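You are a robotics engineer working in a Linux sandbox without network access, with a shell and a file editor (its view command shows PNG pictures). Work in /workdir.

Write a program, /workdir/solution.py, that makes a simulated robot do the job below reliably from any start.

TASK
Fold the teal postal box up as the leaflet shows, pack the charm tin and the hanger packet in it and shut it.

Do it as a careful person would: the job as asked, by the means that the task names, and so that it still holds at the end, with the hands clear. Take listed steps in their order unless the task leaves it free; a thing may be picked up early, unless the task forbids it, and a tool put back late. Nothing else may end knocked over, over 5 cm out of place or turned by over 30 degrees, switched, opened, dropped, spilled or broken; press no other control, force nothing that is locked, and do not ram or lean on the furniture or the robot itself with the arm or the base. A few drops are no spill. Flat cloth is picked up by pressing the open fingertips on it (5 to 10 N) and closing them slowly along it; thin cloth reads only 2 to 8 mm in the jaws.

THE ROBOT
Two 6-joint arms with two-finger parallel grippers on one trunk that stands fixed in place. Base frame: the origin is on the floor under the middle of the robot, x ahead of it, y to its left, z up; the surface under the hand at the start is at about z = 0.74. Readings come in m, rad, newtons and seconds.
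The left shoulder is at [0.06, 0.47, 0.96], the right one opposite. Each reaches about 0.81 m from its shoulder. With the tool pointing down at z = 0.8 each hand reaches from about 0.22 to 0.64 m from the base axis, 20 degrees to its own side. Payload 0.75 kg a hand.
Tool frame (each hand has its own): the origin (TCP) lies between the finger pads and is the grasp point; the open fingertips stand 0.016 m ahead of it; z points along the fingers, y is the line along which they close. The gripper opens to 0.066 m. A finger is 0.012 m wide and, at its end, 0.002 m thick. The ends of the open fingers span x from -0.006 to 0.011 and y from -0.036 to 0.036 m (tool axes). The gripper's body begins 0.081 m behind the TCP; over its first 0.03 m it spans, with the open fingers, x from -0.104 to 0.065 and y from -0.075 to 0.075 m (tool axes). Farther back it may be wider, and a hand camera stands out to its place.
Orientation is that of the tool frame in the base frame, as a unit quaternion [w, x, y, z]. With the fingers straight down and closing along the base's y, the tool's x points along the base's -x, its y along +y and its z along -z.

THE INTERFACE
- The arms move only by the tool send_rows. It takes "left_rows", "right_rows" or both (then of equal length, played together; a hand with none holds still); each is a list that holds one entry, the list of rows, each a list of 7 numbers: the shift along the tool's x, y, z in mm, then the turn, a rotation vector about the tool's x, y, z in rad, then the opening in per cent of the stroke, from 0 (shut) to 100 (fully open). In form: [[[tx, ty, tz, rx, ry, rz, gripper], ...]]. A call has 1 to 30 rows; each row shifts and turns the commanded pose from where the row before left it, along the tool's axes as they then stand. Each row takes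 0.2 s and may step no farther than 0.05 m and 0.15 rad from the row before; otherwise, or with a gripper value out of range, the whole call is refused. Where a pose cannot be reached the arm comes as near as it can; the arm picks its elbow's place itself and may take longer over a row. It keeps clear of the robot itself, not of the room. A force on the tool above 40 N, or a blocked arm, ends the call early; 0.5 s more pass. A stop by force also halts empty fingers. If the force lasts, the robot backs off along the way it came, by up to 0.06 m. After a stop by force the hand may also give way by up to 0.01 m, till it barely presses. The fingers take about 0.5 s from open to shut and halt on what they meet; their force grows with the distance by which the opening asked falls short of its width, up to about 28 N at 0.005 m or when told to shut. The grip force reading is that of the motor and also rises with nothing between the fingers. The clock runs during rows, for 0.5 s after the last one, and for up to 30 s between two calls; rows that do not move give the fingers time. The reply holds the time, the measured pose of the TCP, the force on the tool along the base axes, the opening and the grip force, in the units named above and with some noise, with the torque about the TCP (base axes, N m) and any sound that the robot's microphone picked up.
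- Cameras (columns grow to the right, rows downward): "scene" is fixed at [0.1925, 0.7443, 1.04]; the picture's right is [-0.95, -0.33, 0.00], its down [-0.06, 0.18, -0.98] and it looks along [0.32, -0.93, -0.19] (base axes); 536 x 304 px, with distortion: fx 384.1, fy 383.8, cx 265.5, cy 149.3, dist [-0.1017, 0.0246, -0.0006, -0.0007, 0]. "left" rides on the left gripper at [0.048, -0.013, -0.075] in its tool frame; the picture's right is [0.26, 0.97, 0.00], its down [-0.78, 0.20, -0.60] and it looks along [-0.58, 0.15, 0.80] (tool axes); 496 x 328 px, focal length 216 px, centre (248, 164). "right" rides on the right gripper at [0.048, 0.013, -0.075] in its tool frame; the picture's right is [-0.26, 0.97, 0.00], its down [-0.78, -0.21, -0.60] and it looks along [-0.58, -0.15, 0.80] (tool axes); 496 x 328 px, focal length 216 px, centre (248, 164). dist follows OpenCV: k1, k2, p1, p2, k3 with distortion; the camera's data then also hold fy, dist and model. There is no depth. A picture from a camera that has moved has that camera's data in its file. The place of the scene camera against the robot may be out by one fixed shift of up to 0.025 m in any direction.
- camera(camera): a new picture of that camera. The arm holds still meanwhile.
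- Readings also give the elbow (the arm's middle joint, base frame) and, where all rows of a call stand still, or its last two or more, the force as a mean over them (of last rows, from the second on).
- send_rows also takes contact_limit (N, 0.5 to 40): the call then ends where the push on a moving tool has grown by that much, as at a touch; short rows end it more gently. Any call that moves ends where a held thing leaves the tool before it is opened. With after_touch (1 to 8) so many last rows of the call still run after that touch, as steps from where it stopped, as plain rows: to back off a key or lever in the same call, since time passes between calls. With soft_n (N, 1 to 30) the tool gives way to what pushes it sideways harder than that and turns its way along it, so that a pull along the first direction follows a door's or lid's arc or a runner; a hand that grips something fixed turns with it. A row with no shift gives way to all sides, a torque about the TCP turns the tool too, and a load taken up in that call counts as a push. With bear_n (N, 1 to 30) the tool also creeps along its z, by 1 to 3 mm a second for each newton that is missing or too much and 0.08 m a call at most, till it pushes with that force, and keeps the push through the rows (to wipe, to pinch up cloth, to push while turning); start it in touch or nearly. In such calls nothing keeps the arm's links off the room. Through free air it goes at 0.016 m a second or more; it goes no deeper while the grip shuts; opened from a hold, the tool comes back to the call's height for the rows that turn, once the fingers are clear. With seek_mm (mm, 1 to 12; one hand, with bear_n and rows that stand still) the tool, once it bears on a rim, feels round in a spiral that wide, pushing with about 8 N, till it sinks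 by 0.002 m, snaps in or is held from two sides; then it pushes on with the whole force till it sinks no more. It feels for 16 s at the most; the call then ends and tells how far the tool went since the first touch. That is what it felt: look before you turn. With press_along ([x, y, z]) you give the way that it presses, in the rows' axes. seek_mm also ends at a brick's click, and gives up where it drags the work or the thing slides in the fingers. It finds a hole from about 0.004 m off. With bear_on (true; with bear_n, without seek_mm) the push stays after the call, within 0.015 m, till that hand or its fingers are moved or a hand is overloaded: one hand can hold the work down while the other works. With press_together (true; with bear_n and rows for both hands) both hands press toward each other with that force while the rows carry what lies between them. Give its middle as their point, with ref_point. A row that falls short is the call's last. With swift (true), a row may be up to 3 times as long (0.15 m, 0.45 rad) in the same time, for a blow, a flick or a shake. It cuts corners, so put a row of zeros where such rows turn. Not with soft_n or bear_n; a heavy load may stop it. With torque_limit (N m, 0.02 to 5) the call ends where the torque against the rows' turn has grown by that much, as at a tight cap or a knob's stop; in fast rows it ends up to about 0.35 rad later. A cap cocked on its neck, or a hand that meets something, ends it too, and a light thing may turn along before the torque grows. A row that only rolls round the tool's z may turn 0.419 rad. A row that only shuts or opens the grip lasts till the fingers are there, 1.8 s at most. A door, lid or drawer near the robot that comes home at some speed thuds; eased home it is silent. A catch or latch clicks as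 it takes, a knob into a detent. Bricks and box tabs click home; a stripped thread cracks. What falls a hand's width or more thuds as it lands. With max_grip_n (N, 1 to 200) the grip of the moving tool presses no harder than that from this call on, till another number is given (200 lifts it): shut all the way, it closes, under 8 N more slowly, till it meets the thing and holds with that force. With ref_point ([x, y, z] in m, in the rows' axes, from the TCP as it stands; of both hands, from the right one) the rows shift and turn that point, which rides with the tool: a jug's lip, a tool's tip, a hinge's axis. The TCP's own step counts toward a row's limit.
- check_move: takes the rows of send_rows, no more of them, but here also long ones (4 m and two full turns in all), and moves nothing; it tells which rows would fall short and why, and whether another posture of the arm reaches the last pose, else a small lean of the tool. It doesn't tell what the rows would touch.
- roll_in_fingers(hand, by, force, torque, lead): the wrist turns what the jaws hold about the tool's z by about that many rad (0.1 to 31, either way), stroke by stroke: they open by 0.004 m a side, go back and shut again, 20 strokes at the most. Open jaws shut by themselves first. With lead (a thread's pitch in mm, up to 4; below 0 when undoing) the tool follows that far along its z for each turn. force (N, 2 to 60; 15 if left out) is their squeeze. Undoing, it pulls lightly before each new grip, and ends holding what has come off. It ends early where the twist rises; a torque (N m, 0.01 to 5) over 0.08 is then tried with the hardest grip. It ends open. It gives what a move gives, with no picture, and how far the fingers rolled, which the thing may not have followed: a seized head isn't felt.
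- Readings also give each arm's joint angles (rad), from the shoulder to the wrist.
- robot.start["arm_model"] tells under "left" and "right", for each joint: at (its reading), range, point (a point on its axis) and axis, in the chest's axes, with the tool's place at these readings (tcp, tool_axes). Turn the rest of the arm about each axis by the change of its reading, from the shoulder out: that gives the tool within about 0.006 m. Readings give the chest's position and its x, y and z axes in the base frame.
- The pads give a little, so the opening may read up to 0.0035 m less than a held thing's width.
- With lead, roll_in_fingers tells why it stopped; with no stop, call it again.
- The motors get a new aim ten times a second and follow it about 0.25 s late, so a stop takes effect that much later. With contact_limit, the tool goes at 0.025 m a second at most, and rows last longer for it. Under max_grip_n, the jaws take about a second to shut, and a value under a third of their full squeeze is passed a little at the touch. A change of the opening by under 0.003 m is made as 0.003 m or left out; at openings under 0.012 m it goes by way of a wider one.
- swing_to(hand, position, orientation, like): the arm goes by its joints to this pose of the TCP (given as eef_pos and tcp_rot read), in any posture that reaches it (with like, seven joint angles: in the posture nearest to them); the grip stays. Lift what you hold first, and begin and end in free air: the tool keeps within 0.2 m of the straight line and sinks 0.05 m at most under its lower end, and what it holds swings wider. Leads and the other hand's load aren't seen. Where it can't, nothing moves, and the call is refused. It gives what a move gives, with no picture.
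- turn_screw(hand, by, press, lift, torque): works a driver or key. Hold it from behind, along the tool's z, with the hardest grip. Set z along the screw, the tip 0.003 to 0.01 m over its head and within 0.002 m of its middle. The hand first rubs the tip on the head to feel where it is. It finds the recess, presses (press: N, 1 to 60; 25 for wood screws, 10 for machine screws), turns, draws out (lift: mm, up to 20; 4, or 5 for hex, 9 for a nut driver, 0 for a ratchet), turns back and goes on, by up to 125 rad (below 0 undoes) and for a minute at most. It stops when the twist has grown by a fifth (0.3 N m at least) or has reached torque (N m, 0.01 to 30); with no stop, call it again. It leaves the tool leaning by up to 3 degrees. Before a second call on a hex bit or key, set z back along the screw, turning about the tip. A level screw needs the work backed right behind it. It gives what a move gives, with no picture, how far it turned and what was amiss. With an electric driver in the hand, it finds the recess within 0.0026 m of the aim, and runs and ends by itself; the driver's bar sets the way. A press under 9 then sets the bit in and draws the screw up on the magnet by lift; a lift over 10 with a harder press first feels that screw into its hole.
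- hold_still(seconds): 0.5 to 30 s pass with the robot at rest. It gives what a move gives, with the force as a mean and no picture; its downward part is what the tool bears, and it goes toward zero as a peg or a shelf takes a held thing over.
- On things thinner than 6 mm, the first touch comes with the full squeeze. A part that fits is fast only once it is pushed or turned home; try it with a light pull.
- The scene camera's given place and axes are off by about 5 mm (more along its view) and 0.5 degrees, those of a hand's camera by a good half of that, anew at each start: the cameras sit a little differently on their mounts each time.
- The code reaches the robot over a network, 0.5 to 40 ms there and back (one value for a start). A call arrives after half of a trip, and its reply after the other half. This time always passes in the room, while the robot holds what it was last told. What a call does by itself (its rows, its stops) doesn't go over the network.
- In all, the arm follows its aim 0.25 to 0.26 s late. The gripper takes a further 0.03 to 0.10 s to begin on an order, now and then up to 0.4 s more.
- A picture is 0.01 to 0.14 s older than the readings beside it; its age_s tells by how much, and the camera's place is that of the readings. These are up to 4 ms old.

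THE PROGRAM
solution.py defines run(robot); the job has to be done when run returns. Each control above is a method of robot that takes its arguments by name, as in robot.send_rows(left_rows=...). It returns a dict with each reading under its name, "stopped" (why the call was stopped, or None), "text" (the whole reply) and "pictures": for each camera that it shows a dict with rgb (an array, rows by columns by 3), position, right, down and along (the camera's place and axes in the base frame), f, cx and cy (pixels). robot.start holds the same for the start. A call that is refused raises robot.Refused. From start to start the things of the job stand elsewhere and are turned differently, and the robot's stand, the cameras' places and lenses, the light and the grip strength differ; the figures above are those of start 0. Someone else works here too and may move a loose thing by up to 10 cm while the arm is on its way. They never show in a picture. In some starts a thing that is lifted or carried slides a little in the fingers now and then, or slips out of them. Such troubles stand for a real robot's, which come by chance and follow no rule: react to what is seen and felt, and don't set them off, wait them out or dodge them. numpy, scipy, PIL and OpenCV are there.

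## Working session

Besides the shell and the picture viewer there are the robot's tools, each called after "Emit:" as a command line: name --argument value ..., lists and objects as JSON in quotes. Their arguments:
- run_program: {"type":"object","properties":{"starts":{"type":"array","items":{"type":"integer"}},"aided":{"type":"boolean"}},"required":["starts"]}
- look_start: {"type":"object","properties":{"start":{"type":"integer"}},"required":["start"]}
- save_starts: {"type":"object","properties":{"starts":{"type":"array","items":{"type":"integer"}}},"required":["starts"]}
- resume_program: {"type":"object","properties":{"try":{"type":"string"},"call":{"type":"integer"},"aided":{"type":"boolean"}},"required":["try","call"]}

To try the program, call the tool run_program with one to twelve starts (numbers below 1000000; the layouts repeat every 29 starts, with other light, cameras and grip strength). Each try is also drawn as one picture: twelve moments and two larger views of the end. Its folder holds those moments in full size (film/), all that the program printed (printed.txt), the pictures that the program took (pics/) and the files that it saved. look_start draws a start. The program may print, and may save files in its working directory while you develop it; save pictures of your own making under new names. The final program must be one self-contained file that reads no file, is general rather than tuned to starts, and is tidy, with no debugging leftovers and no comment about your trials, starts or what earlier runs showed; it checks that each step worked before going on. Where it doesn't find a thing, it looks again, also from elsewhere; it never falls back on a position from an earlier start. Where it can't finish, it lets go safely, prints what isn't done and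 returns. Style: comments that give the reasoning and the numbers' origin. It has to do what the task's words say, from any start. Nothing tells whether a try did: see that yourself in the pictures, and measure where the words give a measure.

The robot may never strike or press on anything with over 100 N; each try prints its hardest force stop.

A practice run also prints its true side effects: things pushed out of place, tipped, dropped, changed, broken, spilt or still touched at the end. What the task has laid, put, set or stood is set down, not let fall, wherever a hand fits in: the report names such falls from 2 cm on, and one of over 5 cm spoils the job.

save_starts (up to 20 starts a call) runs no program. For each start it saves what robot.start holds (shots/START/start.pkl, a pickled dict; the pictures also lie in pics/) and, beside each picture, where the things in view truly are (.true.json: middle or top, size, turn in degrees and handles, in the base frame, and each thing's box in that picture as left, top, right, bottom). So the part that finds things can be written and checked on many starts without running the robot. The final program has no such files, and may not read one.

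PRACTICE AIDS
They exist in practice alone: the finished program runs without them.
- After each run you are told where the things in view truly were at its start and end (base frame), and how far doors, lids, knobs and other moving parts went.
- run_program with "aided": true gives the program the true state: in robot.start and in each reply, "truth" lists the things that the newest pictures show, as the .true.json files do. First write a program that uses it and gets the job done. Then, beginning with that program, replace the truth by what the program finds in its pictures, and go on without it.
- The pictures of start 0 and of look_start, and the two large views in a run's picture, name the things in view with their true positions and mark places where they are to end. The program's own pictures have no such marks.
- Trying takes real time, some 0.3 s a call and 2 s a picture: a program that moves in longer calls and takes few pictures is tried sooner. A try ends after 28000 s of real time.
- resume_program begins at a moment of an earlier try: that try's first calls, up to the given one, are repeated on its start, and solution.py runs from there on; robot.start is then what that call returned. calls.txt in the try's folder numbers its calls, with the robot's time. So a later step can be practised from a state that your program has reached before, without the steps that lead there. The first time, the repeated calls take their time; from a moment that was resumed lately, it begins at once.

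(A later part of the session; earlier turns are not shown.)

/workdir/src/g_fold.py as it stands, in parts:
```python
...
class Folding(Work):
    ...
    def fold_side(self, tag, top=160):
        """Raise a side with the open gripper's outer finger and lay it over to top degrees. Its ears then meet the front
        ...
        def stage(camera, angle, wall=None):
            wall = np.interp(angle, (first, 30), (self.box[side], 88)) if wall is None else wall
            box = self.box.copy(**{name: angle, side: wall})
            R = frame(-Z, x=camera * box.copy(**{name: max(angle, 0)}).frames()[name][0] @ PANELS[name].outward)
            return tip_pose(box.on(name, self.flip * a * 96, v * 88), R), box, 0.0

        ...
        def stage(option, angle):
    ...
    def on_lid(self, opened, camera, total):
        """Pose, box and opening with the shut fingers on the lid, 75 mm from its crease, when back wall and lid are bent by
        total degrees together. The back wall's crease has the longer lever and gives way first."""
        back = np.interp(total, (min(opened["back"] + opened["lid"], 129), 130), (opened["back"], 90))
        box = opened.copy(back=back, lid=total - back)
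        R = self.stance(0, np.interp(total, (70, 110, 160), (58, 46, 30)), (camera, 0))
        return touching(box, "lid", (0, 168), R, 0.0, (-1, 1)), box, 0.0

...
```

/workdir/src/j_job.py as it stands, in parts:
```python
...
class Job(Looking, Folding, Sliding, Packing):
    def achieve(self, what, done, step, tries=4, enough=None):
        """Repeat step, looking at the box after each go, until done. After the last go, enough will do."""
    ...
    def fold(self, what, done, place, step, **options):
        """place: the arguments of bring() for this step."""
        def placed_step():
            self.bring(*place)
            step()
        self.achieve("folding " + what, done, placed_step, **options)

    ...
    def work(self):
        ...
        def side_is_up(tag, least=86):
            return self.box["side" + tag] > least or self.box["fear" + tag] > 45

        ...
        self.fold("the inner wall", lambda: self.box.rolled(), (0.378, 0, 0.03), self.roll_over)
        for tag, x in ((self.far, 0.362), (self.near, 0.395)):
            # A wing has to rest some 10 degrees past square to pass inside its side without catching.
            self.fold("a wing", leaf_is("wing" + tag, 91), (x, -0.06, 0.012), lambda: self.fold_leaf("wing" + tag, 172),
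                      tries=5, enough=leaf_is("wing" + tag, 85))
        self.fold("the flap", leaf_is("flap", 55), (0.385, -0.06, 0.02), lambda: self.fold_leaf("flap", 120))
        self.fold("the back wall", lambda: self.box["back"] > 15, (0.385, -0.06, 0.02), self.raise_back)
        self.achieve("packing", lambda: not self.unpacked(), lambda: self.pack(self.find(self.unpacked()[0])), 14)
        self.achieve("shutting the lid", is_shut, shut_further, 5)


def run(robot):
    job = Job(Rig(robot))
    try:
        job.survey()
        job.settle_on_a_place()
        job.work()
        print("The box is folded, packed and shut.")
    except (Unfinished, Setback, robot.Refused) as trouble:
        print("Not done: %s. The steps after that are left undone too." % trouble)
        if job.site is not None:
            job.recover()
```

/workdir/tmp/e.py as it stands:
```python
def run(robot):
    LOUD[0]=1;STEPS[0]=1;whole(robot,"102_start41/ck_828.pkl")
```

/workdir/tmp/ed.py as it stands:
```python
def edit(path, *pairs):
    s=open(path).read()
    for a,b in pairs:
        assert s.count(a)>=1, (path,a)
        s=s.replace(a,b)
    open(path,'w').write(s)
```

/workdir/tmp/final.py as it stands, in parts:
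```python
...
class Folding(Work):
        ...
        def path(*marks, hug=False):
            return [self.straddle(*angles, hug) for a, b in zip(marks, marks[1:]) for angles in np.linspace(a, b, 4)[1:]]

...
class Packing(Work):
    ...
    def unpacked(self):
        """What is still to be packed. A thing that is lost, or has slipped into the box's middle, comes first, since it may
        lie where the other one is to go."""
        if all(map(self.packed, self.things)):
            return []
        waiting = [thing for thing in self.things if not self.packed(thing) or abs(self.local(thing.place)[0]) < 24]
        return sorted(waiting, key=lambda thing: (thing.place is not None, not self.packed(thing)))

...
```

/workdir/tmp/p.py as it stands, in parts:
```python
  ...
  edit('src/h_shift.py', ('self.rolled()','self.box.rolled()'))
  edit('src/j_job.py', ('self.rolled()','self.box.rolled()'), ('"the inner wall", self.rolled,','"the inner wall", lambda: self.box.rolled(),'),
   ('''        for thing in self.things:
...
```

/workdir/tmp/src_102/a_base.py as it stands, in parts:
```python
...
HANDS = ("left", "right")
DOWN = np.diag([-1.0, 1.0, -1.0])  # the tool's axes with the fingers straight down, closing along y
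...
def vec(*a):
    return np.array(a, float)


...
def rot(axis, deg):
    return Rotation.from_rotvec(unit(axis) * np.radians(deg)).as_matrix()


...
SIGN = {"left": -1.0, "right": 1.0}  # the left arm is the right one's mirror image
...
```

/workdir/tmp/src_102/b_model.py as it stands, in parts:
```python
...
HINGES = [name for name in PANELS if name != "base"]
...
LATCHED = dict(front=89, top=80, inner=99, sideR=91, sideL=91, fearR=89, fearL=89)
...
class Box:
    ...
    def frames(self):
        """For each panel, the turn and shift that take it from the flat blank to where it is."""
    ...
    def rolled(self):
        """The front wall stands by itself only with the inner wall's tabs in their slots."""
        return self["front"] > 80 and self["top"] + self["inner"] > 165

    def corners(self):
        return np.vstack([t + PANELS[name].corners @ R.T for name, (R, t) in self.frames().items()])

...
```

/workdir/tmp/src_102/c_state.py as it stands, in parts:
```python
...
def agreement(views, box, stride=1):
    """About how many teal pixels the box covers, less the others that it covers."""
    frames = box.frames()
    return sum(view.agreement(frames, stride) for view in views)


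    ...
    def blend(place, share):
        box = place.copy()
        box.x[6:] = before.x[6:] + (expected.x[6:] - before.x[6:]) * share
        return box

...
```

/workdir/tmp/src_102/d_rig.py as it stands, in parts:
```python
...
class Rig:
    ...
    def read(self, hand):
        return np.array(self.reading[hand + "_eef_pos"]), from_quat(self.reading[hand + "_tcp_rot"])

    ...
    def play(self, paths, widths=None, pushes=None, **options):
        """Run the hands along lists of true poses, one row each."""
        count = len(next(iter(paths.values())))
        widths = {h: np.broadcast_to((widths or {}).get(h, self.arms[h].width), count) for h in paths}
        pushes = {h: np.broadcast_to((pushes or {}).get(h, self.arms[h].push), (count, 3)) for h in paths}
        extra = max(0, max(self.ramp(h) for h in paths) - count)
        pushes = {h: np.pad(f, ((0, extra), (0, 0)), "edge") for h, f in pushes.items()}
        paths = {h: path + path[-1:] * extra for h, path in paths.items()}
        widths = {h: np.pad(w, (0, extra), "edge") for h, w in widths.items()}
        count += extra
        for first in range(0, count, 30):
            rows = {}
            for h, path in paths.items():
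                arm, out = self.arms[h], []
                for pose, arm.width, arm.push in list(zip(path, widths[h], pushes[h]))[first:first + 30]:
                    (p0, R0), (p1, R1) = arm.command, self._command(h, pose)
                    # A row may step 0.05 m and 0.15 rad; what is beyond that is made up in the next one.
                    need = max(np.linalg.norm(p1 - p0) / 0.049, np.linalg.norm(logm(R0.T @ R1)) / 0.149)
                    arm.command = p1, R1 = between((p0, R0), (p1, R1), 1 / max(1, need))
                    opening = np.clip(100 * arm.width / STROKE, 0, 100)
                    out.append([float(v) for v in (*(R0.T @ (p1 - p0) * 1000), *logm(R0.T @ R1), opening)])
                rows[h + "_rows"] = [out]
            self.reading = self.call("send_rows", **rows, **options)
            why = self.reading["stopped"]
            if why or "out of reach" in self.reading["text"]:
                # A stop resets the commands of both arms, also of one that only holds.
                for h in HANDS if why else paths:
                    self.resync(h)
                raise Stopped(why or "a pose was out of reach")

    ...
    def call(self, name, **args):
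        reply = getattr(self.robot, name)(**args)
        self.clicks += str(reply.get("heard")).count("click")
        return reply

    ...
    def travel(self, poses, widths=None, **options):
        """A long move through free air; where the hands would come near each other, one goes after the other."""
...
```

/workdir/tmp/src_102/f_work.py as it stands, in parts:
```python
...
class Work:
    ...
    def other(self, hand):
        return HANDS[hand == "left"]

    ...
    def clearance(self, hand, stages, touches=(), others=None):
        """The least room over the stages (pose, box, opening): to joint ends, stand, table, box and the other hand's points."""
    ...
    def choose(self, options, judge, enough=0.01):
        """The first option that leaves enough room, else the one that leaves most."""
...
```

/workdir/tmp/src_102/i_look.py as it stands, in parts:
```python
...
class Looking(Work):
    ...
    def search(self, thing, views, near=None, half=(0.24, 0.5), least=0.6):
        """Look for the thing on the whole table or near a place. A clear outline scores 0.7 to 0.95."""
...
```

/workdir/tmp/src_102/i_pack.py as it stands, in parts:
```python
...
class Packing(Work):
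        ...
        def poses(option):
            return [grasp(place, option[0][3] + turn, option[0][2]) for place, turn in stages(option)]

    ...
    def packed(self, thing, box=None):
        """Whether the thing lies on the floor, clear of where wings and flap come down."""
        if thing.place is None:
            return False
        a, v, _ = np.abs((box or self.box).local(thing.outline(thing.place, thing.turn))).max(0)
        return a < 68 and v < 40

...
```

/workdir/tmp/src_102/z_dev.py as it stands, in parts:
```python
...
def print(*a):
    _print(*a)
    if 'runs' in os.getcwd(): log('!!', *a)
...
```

```bash
cd /workdir; python3 - <<'E'
import sys; sys.path.insert(0,'tmp')
from ed import edit
edit('src/d_rig.py',('''            self.reading = self.call("send_rows", **rows, **options)
            why = self.reading["stopped"]
''','''            try:
                self.reading = self.call("send_rows", **rows, **options)
                why = self.reading["stopped"]
            except self.robot.Refused as refusal:
                why = "refused: %s" % refusal
'''))
edit('src/j_job.py',('''        self.achieve("shutting the lid", is_shut, shut_further, 5)

''','''        self.achieve("shutting the lid", is_shut, shut_further, 5)

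    def undone(self):
        folded = self.box is not None and self.box["back"] > 15
        loose = self.unpacked() if folded else self.things
        return ["folding the box"] * (not folded) + ["packing the " + thing.name for thing in loose] + ["shutting the lid"]

'''),('''    except (Unfinished, Setback, robot.Refused) as trouble:
        print("Not done: %s. The steps after that are left undone too." % trouble)
''','''    except (Unfinished, Setback) as trouble:
        print("Gave up: %s. Not done: %s." % (trouble, ", ".join(job.undone())))
'''))
E
sh fin.sh tmp/final.py; head -40 tmp/final.py; awk 'length>130{print FILENAME":"FNR": "length}' src/[a-y]_*.py; python3 - <<'E'
import ast,re
s=open('/workdir/tmp/final.py').read(); t=ast.parse(s)
for n in t.body:
    if isinstance(n,(ast.Import,ast.ImportFrom)):
        for a in n.names:
            nm=(a.asname or a.name).split('.')[0]
            print(nm, len(re.findall(r'\b'+nm+r'\b',s))-1)
E
grep -n -i -E "start [0-9]|trial|earlier run|tried|debug|\btry [0-9]" tmp/final.py
```

```text
"""Fold the teal postal box up, pack the charm tin and the hanger packet in it and shut it.

The box is modelled as a chain of rigid panels and fitted to the pictures. The flat blank's known outline also serves to
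calibrate the arms and the cameras. One arm works at the lid's end, the other at the front; the box is slid to wherever both
reach what the next fold needs. After every step the box is looked at, and a step that hasn't worked is done again.

Card springs back: a crease keeps about 0.59 of the greatest angle it was bent to. So sides, ears and wings are bent to some
155 degrees to stand at 90. The back wall can't be overbent against the sides and stands only with the lid tucked in, so the
lid's wings and flap are creased first, while the table backs the lid.

Lengths are in m and angles of the box in degrees; places on the box, given to at(), on() and touching(), are in mm.
"""
from functools import lru_cache
from itertools import permutations, product

import numpy as np
import cv2
from numpy.lib.stride_tricks import sliding_window_view
from scipy.spatial.transform import Rotation
from scipy import ndimage
from scipy.spatial import cKDTree

X, Y, Z = np.eye(3)
HANDS = ("left", "right")
DOWN = np.diag([-1.0, 1.0, -1.0])  # the tool's axes with the fingers straight down, closing along y


# ---------------------------------------------------------------- geometry
def vec(*a):
    return np.array(a, float)


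def unit(a):
    return np.asarray(a, float) / np.linalg.norm(a)


def wrap(angle):
    return (angle + np.pi) % (2 * np.pi) - np.pi


src/c_state.py:29: 134
src/c_state.py:59: 131
src/c_state.py:68: 132
src/c_table.py:39: 138
src/c_table.py:141: 132
src/g_fold.py:151: 131
src/g_fold.py:313: 131
src/g_fold.py:407: 137
src/g_fold.py:485: 136
src/i_look.py:15: 134
src/i_look.py:86: 138
src/i_look.py:111: 136
src/i_look.py:132: 140
src/i_pack.py:49: 139
src/i_pack.py:122: 135
src/i_pack.py:125: 142
src/j_job.py:98: 138
lru_cache 1
permutations 1
product 13
np 440
cv2 20
sliding_window_view 1
Rotation 5
ndimage 3
cKDTree 4
```

```bash
cd /workdir; awk 'length>130{print FILENAME":"FNR":"$0}' src/[a-y]_*.py; grep -n "^import\|^from" src/[a-y]_*.py; cat fin.sh
```

```text
src/c_state.py:29:RESTS = {"front": [dict(front=f, top=t, inner=i) for f, t, i in ((50, 3, 1), (50, 57, 35), (50, 57, 60), (88, 95, 62), (89, 80, 99))],
src/c_state.py:59:    box = max((blend(place, share) for place in (before, expected) for share in (0, 0.5, 1)), key=lambda b: agreement(views, b, 4))
src/c_state.py:68:            if name in doubtful and not (before.rolled() and name in LATCHED and box.matches["front"] + box.matches["inner"] > 0.5):
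src/c_table.py:39:        gx, gy = np.meshgrid(*(c + np.arange(-int(h / cell), int(h / cell) + 1) * cell for c, h in zip(centre, np.broadcast_to(half, 2))))
src/c_table.py:141:            across = cv2.warpAffine((steps @ n[:2]).astype(np.float32), cv2.getRotationMatrix2D((140, 140), heading, 1), (281, 281))
src/g_fold.py:151:            rig.play({hand: [pose for pose, _, _ in part]}, pushes={hand: [box.frames()[name][0][:, 2] * 3 for _, box, _ in part]})
src/g_fold.py:313:                lean, width = np.interp(angle, (30, 120), (55, 35)), np.interp(angle, (30, 80, 135, top), (0.06, 0.03, 0.03, 0.01))
src/g_fold.py:407:        camera = self.choose((-1, 1), lambda c: self.clearance(hand, [stage(c, t) for t in np.linspace(first, 180, 7)], ("lid", "flap")))
src/g_fold.py:485:        camera = self.choose((-1, 1), lambda c: self.clearance(hand, [self.on_lid(opened, c, t) for t in totals[::2]], ("lid", "flap")))
src/i_look.py:15:            self.rig.travel({h: (vec(0.30, -SIGN[h] * 0.17, 1.06), rot(Y, -tilt) @ DOWN) for h in HANDS}, dict.fromkeys(HANDS, width))
src/i_look.py:86:            if other is not thing and self.packed(other) and self.packed(thing) and not self.search(other, views, other.place, 0.03, 0.5):
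src/i_look.py:111:        if self.box.match < 0.75 or np.abs(self.box.x - expected.x)[6:].max() > 0.3 or np.abs(self.box.x - expected.x)[:2].max() > 0.05:
src/i_look.py:132:        if np.abs(moved.corners() - self.box.corners()).max() > 0.007 and agreement(views, moved, 2) > agreement(views, self.box, 2) + 1500:
src/i_pack.py:49:            return gap - 0.01 if gap < 0 else min(gap, self.clearance(option[0][1], [(p, self.box, opening) for p in poses(option)], flat))
src/i_pack.py:122:        depth = np.maximum(np.min([x - 0.22, 0.52 - x, y + 0.18, 0.19 - y], axis=0), np.min([x - 0.29, 0.48 - x, y, 0.32 - y], axis=0))
src/i_pack.py:125:            depth = np.maximum(depth, np.min([0.116 - abs(u), v + 0.137, 0.222 - v, (0.288 - abs(u) - abs(v - 0.042) * 1.15) * 0.66], axis=0))
src/j_job.py:98:            self.fold("a side", lambda: side_is_up(tag), (x, 0), lambda: self.fold_side(tag), tries=6, enough=lambda: side_is_up(tag, 78))
src/a_base.py:13:from functools import lru_cache
src/a_base.py:14:from itertools import permutations, product
src/a_base.py:16:import numpy as np
src/a_base.py:17:import cv2
src/a_base.py:18:from numpy.lib.stride_tricks import sliding_window_view
src/a_base.py:19:from scipy.spatial.transform import Rotation
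src/a_base.py:20:from scipy import ndimage
src/a_base.py:21:from scipy.spatial import cKDTree
# the final build: no dev overlay, no hooks
cd /workdir; cat src/[a-y]_*.py | grep -vE '^\s+self\.(note|chosen|followed|surveyed|searched|glanced)\(' > ${1:-solution.py}
```

```bash
cd /workdir; sed -n 27,31p src/c_state.py; sed -n 66,70p src/c_state.py; sed -n 148,152p src/g_fold.py; sed -n 84,88p src/i_look.py;  sed -n 109,112p src/i_look.py; sed -n 130,134p src/i_look.py; sed -n 46,50p src/i_pack.py; sed -n 119,127p src/i_pack.py; sed -n 139,142p src/c_table.py; sed -n 37,40p src/c_table.py
```

```text
# The states that the front and the back chain of panels spring back to at the stages of their folding.
RESTS = {"front": [dict(front=f, top=t, inner=i) for f, t, i in ((50, 3, 1), (50, 57, 35), (50, 57, 60), (88, 95, 62), (89, 80, 99))],
         "back": [dict(back=b, lid=l) for b, l in ((0, 14), (17, 27), (35, 40), (52, 55), (87, 70), (87, 95))]}

        swung = box
        for name in HINGES:
            if name in doubtful and not (before.rolled() and name in LATCHED and box.matches["front"] + box.matches["inner"] > 0.5):
                swung = swing_to_fit(views, swung, name)
        if np.abs(swung.x - box.x).max() < 0.05:
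        self.note("pinch %.1f" % (rig.width(hand) * 1e3), [hand])
        n = len(path) // 3
        for part in (path[:n], path[n:2 * n], path[2 * n:]):
            rig.play({hand: [pose for pose, _, _ in part]}, pushes={hand: [box.frames()[name][0][:, 2] * 3 for _, box, _ in part]})
            self.note("ear", [hand])
        views = self.views([hand])
        for other in self.things:
            if other is not thing and self.packed(other) and self.packed(thing) and not self.search(other, views, other.place, 0.03, 0.5):
                other.place = None
        if not self.search(thing, views, thing.place, 0.03, 0.5):
        self.box = read_box(eyes, views, seen, expected)
        # A right fit bears out three quarters of the edges or more. A poor fit or a surprise calls for more pictures.
        if self.box.match < 0.75 or np.abs(self.box.x - expected.x)[6:].max() > 0.3 or np.abs(self.box.x - expected.x)[:2].max() > 0.05:
            views += self.look_round(True)
        moved = shift_to_fit(views, self.box, (16, 8, 4))
        self.glanced(moved, agreement(views, moved, 2) - agreement(views, self.box, 2))
        if np.abs(moved.corners() - self.box.corners()).max() > 0.007 and agreement(views, moved, 2) > agreement(views, self.box, 2) + 1500:
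            raise Setback("the box has been moved")
        def judge(option):
            load = np.vstack([thing.outline(place, thing.turn + np.radians(turn)) for place, turn in stages(option)[1:-1]])
            gap = min(gap_to_box(load, self.box), self.site.gap_to_leaflet(load), gap_to_stand(load)) - 0.003
            return gap - 0.01 if gap < 0 else min(gap, self.clearance(option[0][1], [(p, self.box, opening) for p in poses(option)], flat))

        """How far the points lie inside the ground that the hands need (two rectangles, the narrower one behind the lid)
        or that the blank sweeps over (its outline, as a rectangle with the corners cut off)."""
        x, y = points[..., 0], self.flip * (points[..., 1] - self.middle)
        depth = np.maximum(np.min([x - 0.22, 0.52 - x, y + 0.18, 0.19 - y], axis=0), np.min([x - 0.29, 0.48 - x, y, 0.32 - y], axis=0))
        for stage in stages:
            u, v, _ = np.moveaxis(stage.local(points), -1, 0) / 1000
            depth = np.maximum(depth, np.min([0.116 - abs(u), v + 0.137, 0.222 - v, (0.288 - abs(u) - abs(v - 0.042) * 1.15) * 0.66], axis=0))
        return depth

            """The straight colour step of this length that stands out most, going this way from the blank."""
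            n = rot(Z, heading)[:, 0]
            across = cv2.warpAffine((steps @ n[:2]).astype(np.float32), cv2.getRotationMatrix2D((140, 140), heading, 1), (281, 281))
            along = ndimage.uniform_filter1d(across, int(length / plan.cell), axis=0)[95:186, 160:]

    def __init__(self, centre, half, cell, z):
        gx, gy = np.meshgrid(*(c + np.arange(-int(h / cell), int(h / cell) + 1) * cell for c, h in zip(centre, np.broadcast_to(half, 2))))
        self.points, self.cell = np.stack([gx, gy, np.full_like(gx, z)], -1), cell
```

```bash
cd /workdir; python3 - <<'E'
import sys; sys.path.insert(0,'tmp')
from ed import edit
edit('src/a_base.py',('''import numpy as np
import cv2
from numpy.lib.stride_tricks import sliding_window_view
from scipy.spatial.transform import Rotation
from scipy import ndimage
from scipy.spatial import cKDTree
''','''import cv2
import numpy as np
from numpy.lib.stride_tricks import sliding_window_view
from scipy import ndimage
from scipy.spatial import cKDTree
from scipy.spatial.transform import Rotation
'''))
edit('src/c_state.py',('''RESTS = {"front": [dict(front=f, top=t, inner=i) for f, t, i in ((50, 3, 1), (50, 57, 35), (50, 57, 60), (88, 95, 62), (89, 80, 99))],
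''','''RESTS = {"front": [dict(front=f, top=t, inner=i)
                   for f, t, i in ((50, 3, 1), (50, 57, 35), (50, 57, 60), (88, 95, 62), (89, 80, 99))],
'''),('''    box = max((blend(place, share) for place in (before, expected) for share in (0, 0.5, 1)), key=lambda b: agreement(views, b, 4))
''','''    guesses = [blend(place, share) for place in (before, expected) for share in (0, 0.5, 1)]
    box = max(guesses, key=lambda guess: agreement(views, guess, 4))
'''),('''        for name in HINGES:
            if name in doubtful and not (before.rolled() and name in LATCHED and box.matches["front"] + box.matches["inner"] > 0.5):
''','''        for name in HINGES:
            latched = before.rolled() and name in LATCHED and box.matches["front"] + box.matches["inner"] > 0.5
            if name in doubtful and not latched:
'''))
edit('src/c_table.py',('''        gx, gy = np.meshgrid(*(c + np.arange(-int(h / cell), int(h / cell) + 1) * cell for c, h in zip(centre, np.broadcast_to(half, 2))))
''','''        counts = [int(h / cell) for h in np.broadcast_to(half, 2)]
        gx, gy = np.meshgrid(*(c + np.arange(-n, n + 1) * cell for c, n in zip(centre, counts)))
'''),('''            across = cv2.warpAffine((steps @ n[:2]).astype(np.float32), cv2.getRotationMatrix2D((140, 140), heading, 1), (281, 281))
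''','''            upright = cv2.getRotationMatrix2D((140, 140), heading, 1)
            across = cv2.warpAffine((steps @ n[:2]).astype(np.float32), upright, (281, 281))
'''))
edit('src/g_fold.py',('''            rig.play({hand: [pose for pose, _, _ in part]}, pushes={hand: [box.frames()[name][0][:, 2] * 3 for _, box, _ in part]})
''','''            poses, boxes, _ = zip(*part)
            rig.play({hand: list(poses)}, pushes={hand: [box.frames()[name][0][:, 2] * 3 for box in boxes]})
'''),('''                lean, width = np.interp(angle, (30, 120), (55, 35)), np.interp(angle, (30, 80, 135, top), (0.06, 0.03, 0.03, 0.01))
''','''                lean = np.interp(angle, (30, 120), (55, 35))
                width = np.interp(angle, (30, 80, 135, top), (0.06, 0.03, 0.03, 0.01))
'''),('''        camera = self.choose((-1, 1), lambda c: self.clearance(hand, [stage(c, t) for t in np.linspace(first, 180, 7)], ("lid", "flap")))
''','''        camera = self.choose((-1, 1), lambda c: self.clearance(
            hand, [stage(c, t) for t in np.linspace(first, 180, 7)], ("lid", "flap")))
'''),('''        camera = self.choose((-1, 1), lambda c: self.clearance(hand, [self.on_lid(opened, c, t) for t in totals[::2]], ("lid", "flap")))
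''','''        camera = self.choose((-1, 1), lambda c: self.clearance(
            hand, [self.on_lid(opened, c, t) for t in totals[::2]], ("lid", "flap")))
'''))
edit('src/i_look.py',('''            self.rig.travel({h: (vec(0.30, -SIGN[h] * 0.17, 1.06), rot(Y, -tilt) @ DOWN) for h in HANDS}, dict.fromkeys(HANDS, width))
''','''            poses = {h: (vec(0.30, -SIGN[h] * 0.17, 1.06), rot(Y, -tilt) @ DOWN) for h in HANDS}
            self.rig.travel(poses, dict.fromkeys(HANDS, width))
'''),('''            if other is not thing and self.packed(other) and self.packed(thing) and not self.search(other, views, other.place, 0.03, 0.5):
''','''            beside = other is not thing and self.packed(other) and self.packed(thing)
            if beside and not self.search(other, views, other.place, 0.03, 0.5):
'''),('''        if self.box.match < 0.75 or np.abs(self.box.x - expected.x)[6:].max() > 0.3 or np.abs(self.box.x - expected.x)[:2].max() > 0.05:
''','''        surprise = np.abs(self.box.x - expected.x)
        if self.box.match < 0.75 or surprise[6:].max() > 0.3 or surprise[:2].max() > 0.05:
'''),('''        if np.abs(moved.corners() - self.box.corners()).max() > 0.007 and agreement(views, moved, 2) > agreement(views, self.box, 2) + 1500:
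''','''        shifted = np.abs(moved.corners() - self.box.corners()).max() > 0.007
        if shifted and agreement(views, moved, 2) > agreement(views, self.box, 2) + 1500:
'''))
edit('src/i_pack.py',('''            return gap - 0.01 if gap < 0 else min(gap, self.clearance(option[0][1], [(p, self.box, opening) for p in poses(option)], flat))
''','''            if gap < 0:
                return gap - 0.01
            return min(gap, self.clearance(option[0][1], [(p, self.box, opening) for p in poses(option)], flat))
'''),('''        depth = np.maximum(np.min([x - 0.22, 0.52 - x, y + 0.18, 0.19 - y], axis=0), np.min([x - 0.29, 0.48 - x, y, 0.32 - y], axis=0))
''','''        depth = np.maximum(np.min([x - 0.22, 0.52 - x, y + 0.18, 0.19 - y], axis=0),
                           np.min([x - 0.29, 0.48 - x, y, 0.32 - y], axis=0))
'''),('''            depth = np.maximum(depth, np.min([0.116 - abs(u), v + 0.137, 0.222 - v, (0.288 - abs(u) - abs(v - 0.042) * 1.15) * 0.66], axis=0))
''','''            corners = (0.288 - abs(u) - abs(v - 0.042) * 1.15) * 0.66
            depth = np.maximum(depth, np.min([0.116 - abs(u), v + 0.137, 0.222 - v, corners], axis=0))
'''))
edit('src/j_job.py',('''            self.fold("a side", lambda: side_is_up(tag), (x, 0), lambda: self.fold_side(tag), tries=6, enough=lambda: side_is_up(tag, 78))
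''','''            self.fold("a side", lambda: side_is_up(tag), (x, 0), lambda: self.fold_side(tag),
                      tries=6, enough=lambda: side_is_up(tag, 78))
'''))
E
sed -n '/def fold_ear/,/def raise_front/p' src/g_fold.py | grep -n "poses\|boxes"; sed -n '/def look_round/,/return/p' src/i_look.py; sed -n 8,22p src/i_look.py; sed -n 8,30p src/a_base.py | head -5
printf 'def run(robot):\n    LOUD[0]=1;STEPS[0]=70;whole(robot)\n' > tmp/e.py; sh mk.sh tmp/e.py; python3 -c "import solution"; cat tmp/sum.sh
```

```text
29:            poses, boxes, _ = zip(*part)
30:            rig.play({hand: list(poses)}, pushes={hand: [box.frames()[name][0][:, 2] * 3 for box in boxes]})
    def look_round(self, again=False):
        """Pictures of the box: along it from both ends, or, at a second look, across it from the robot's side."""
        corners, poses = self.box.corners(), {}
        target = (corners.min(0) + corners.max(0)) / 2
        for h in HANDS:
            side = -SIGN[h]
            options = [self.look_pose(h, target, vec(-0.45 - back, side * 0.55, 1), 0.34) if again else
                       self.look_pose(h, target, vec(-0.05 - 0.2 * side - back, side * 0.8, 1), 0.31, -side * 90, True)
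                       for back in (0, -0.1, 0.1, -0.2, 0.2, -0.3, 0.3, 0.45, 0.6)]
            poses[h] = max(options, key=lambda pose: min(self.room(h, pose, STROKE), 0.015))
        self.rig.travel(poses, dict.fromkeys(HANDS, STROKE))
        return self.views(HANDS if again else HANDS + ("scene",))
            self.rig.eyes.mask(view)
        return views

    def overview(self):
        """Pictures of the whole table from over the leaflet's top."""
        views = []
        for tilt, width in ((-20, STROKE), (-5, 0.03), (10, STROKE), (25, STROKE)):
            poses = {h: (vec(0.30, -SIGN[h] * 0.17, 1.06), rot(Y, -tilt) @ DOWN) for h in HANDS}
            self.rig.travel(poses, dict.fromkeys(HANDS, width))
            views += self.views(HANDS)
        return views + self.views(["scene"])

    def look_pose(self, hand, target, toward, distance, heading=0.0, between_fingers=False):
        """The camera this far from target. It sees it on its axis, or 12 degrees off the fingers' line, over their tips."""
        t, axes = self.rig.eyes.mount(hand)
155 degrees to stand at 90. The back wall can't be overbent against the sides and stands only with the lid tucked in, so the
lid's wings and flap are creased first, while the table backs the lid.

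Lengths are in m and angles of the box in degrees; places on the box, given to at(), on() and touching(), are in mm.
"""
# per start: complaints, repeated steps, least match, final state
for d in /workdir/runs/$1_*; do echo "#### $(basename $d) $(grep -m1 surveyed $d/log.txt | sed 's/.*) *\([0-9.]*\) |.*/survey \1/') minmatch $(grep -o '| m[0-9.]*' $d/log.txt | sort | head -1)"
grep "^==" $d/log.txt | sed 's/^== //;s/ #.*//;s/folding //;s/ the box into reach//;s/moving the//' | sort | uniq -c | awk '{$1=$1; printf "%s; ", $0} END {print ""}'
grep -E "^!!|^  #.*stopped|^  #.*reach|^  #.*thud" $d/log.txt | cut -c1-140
grep -o "wing[LR]=[0-9]*" $d/log.txt | tr '\n' ' ' | cut -c1-100; grep inspect $d/log.txt | tail -1 | cut -c1-170; done
```

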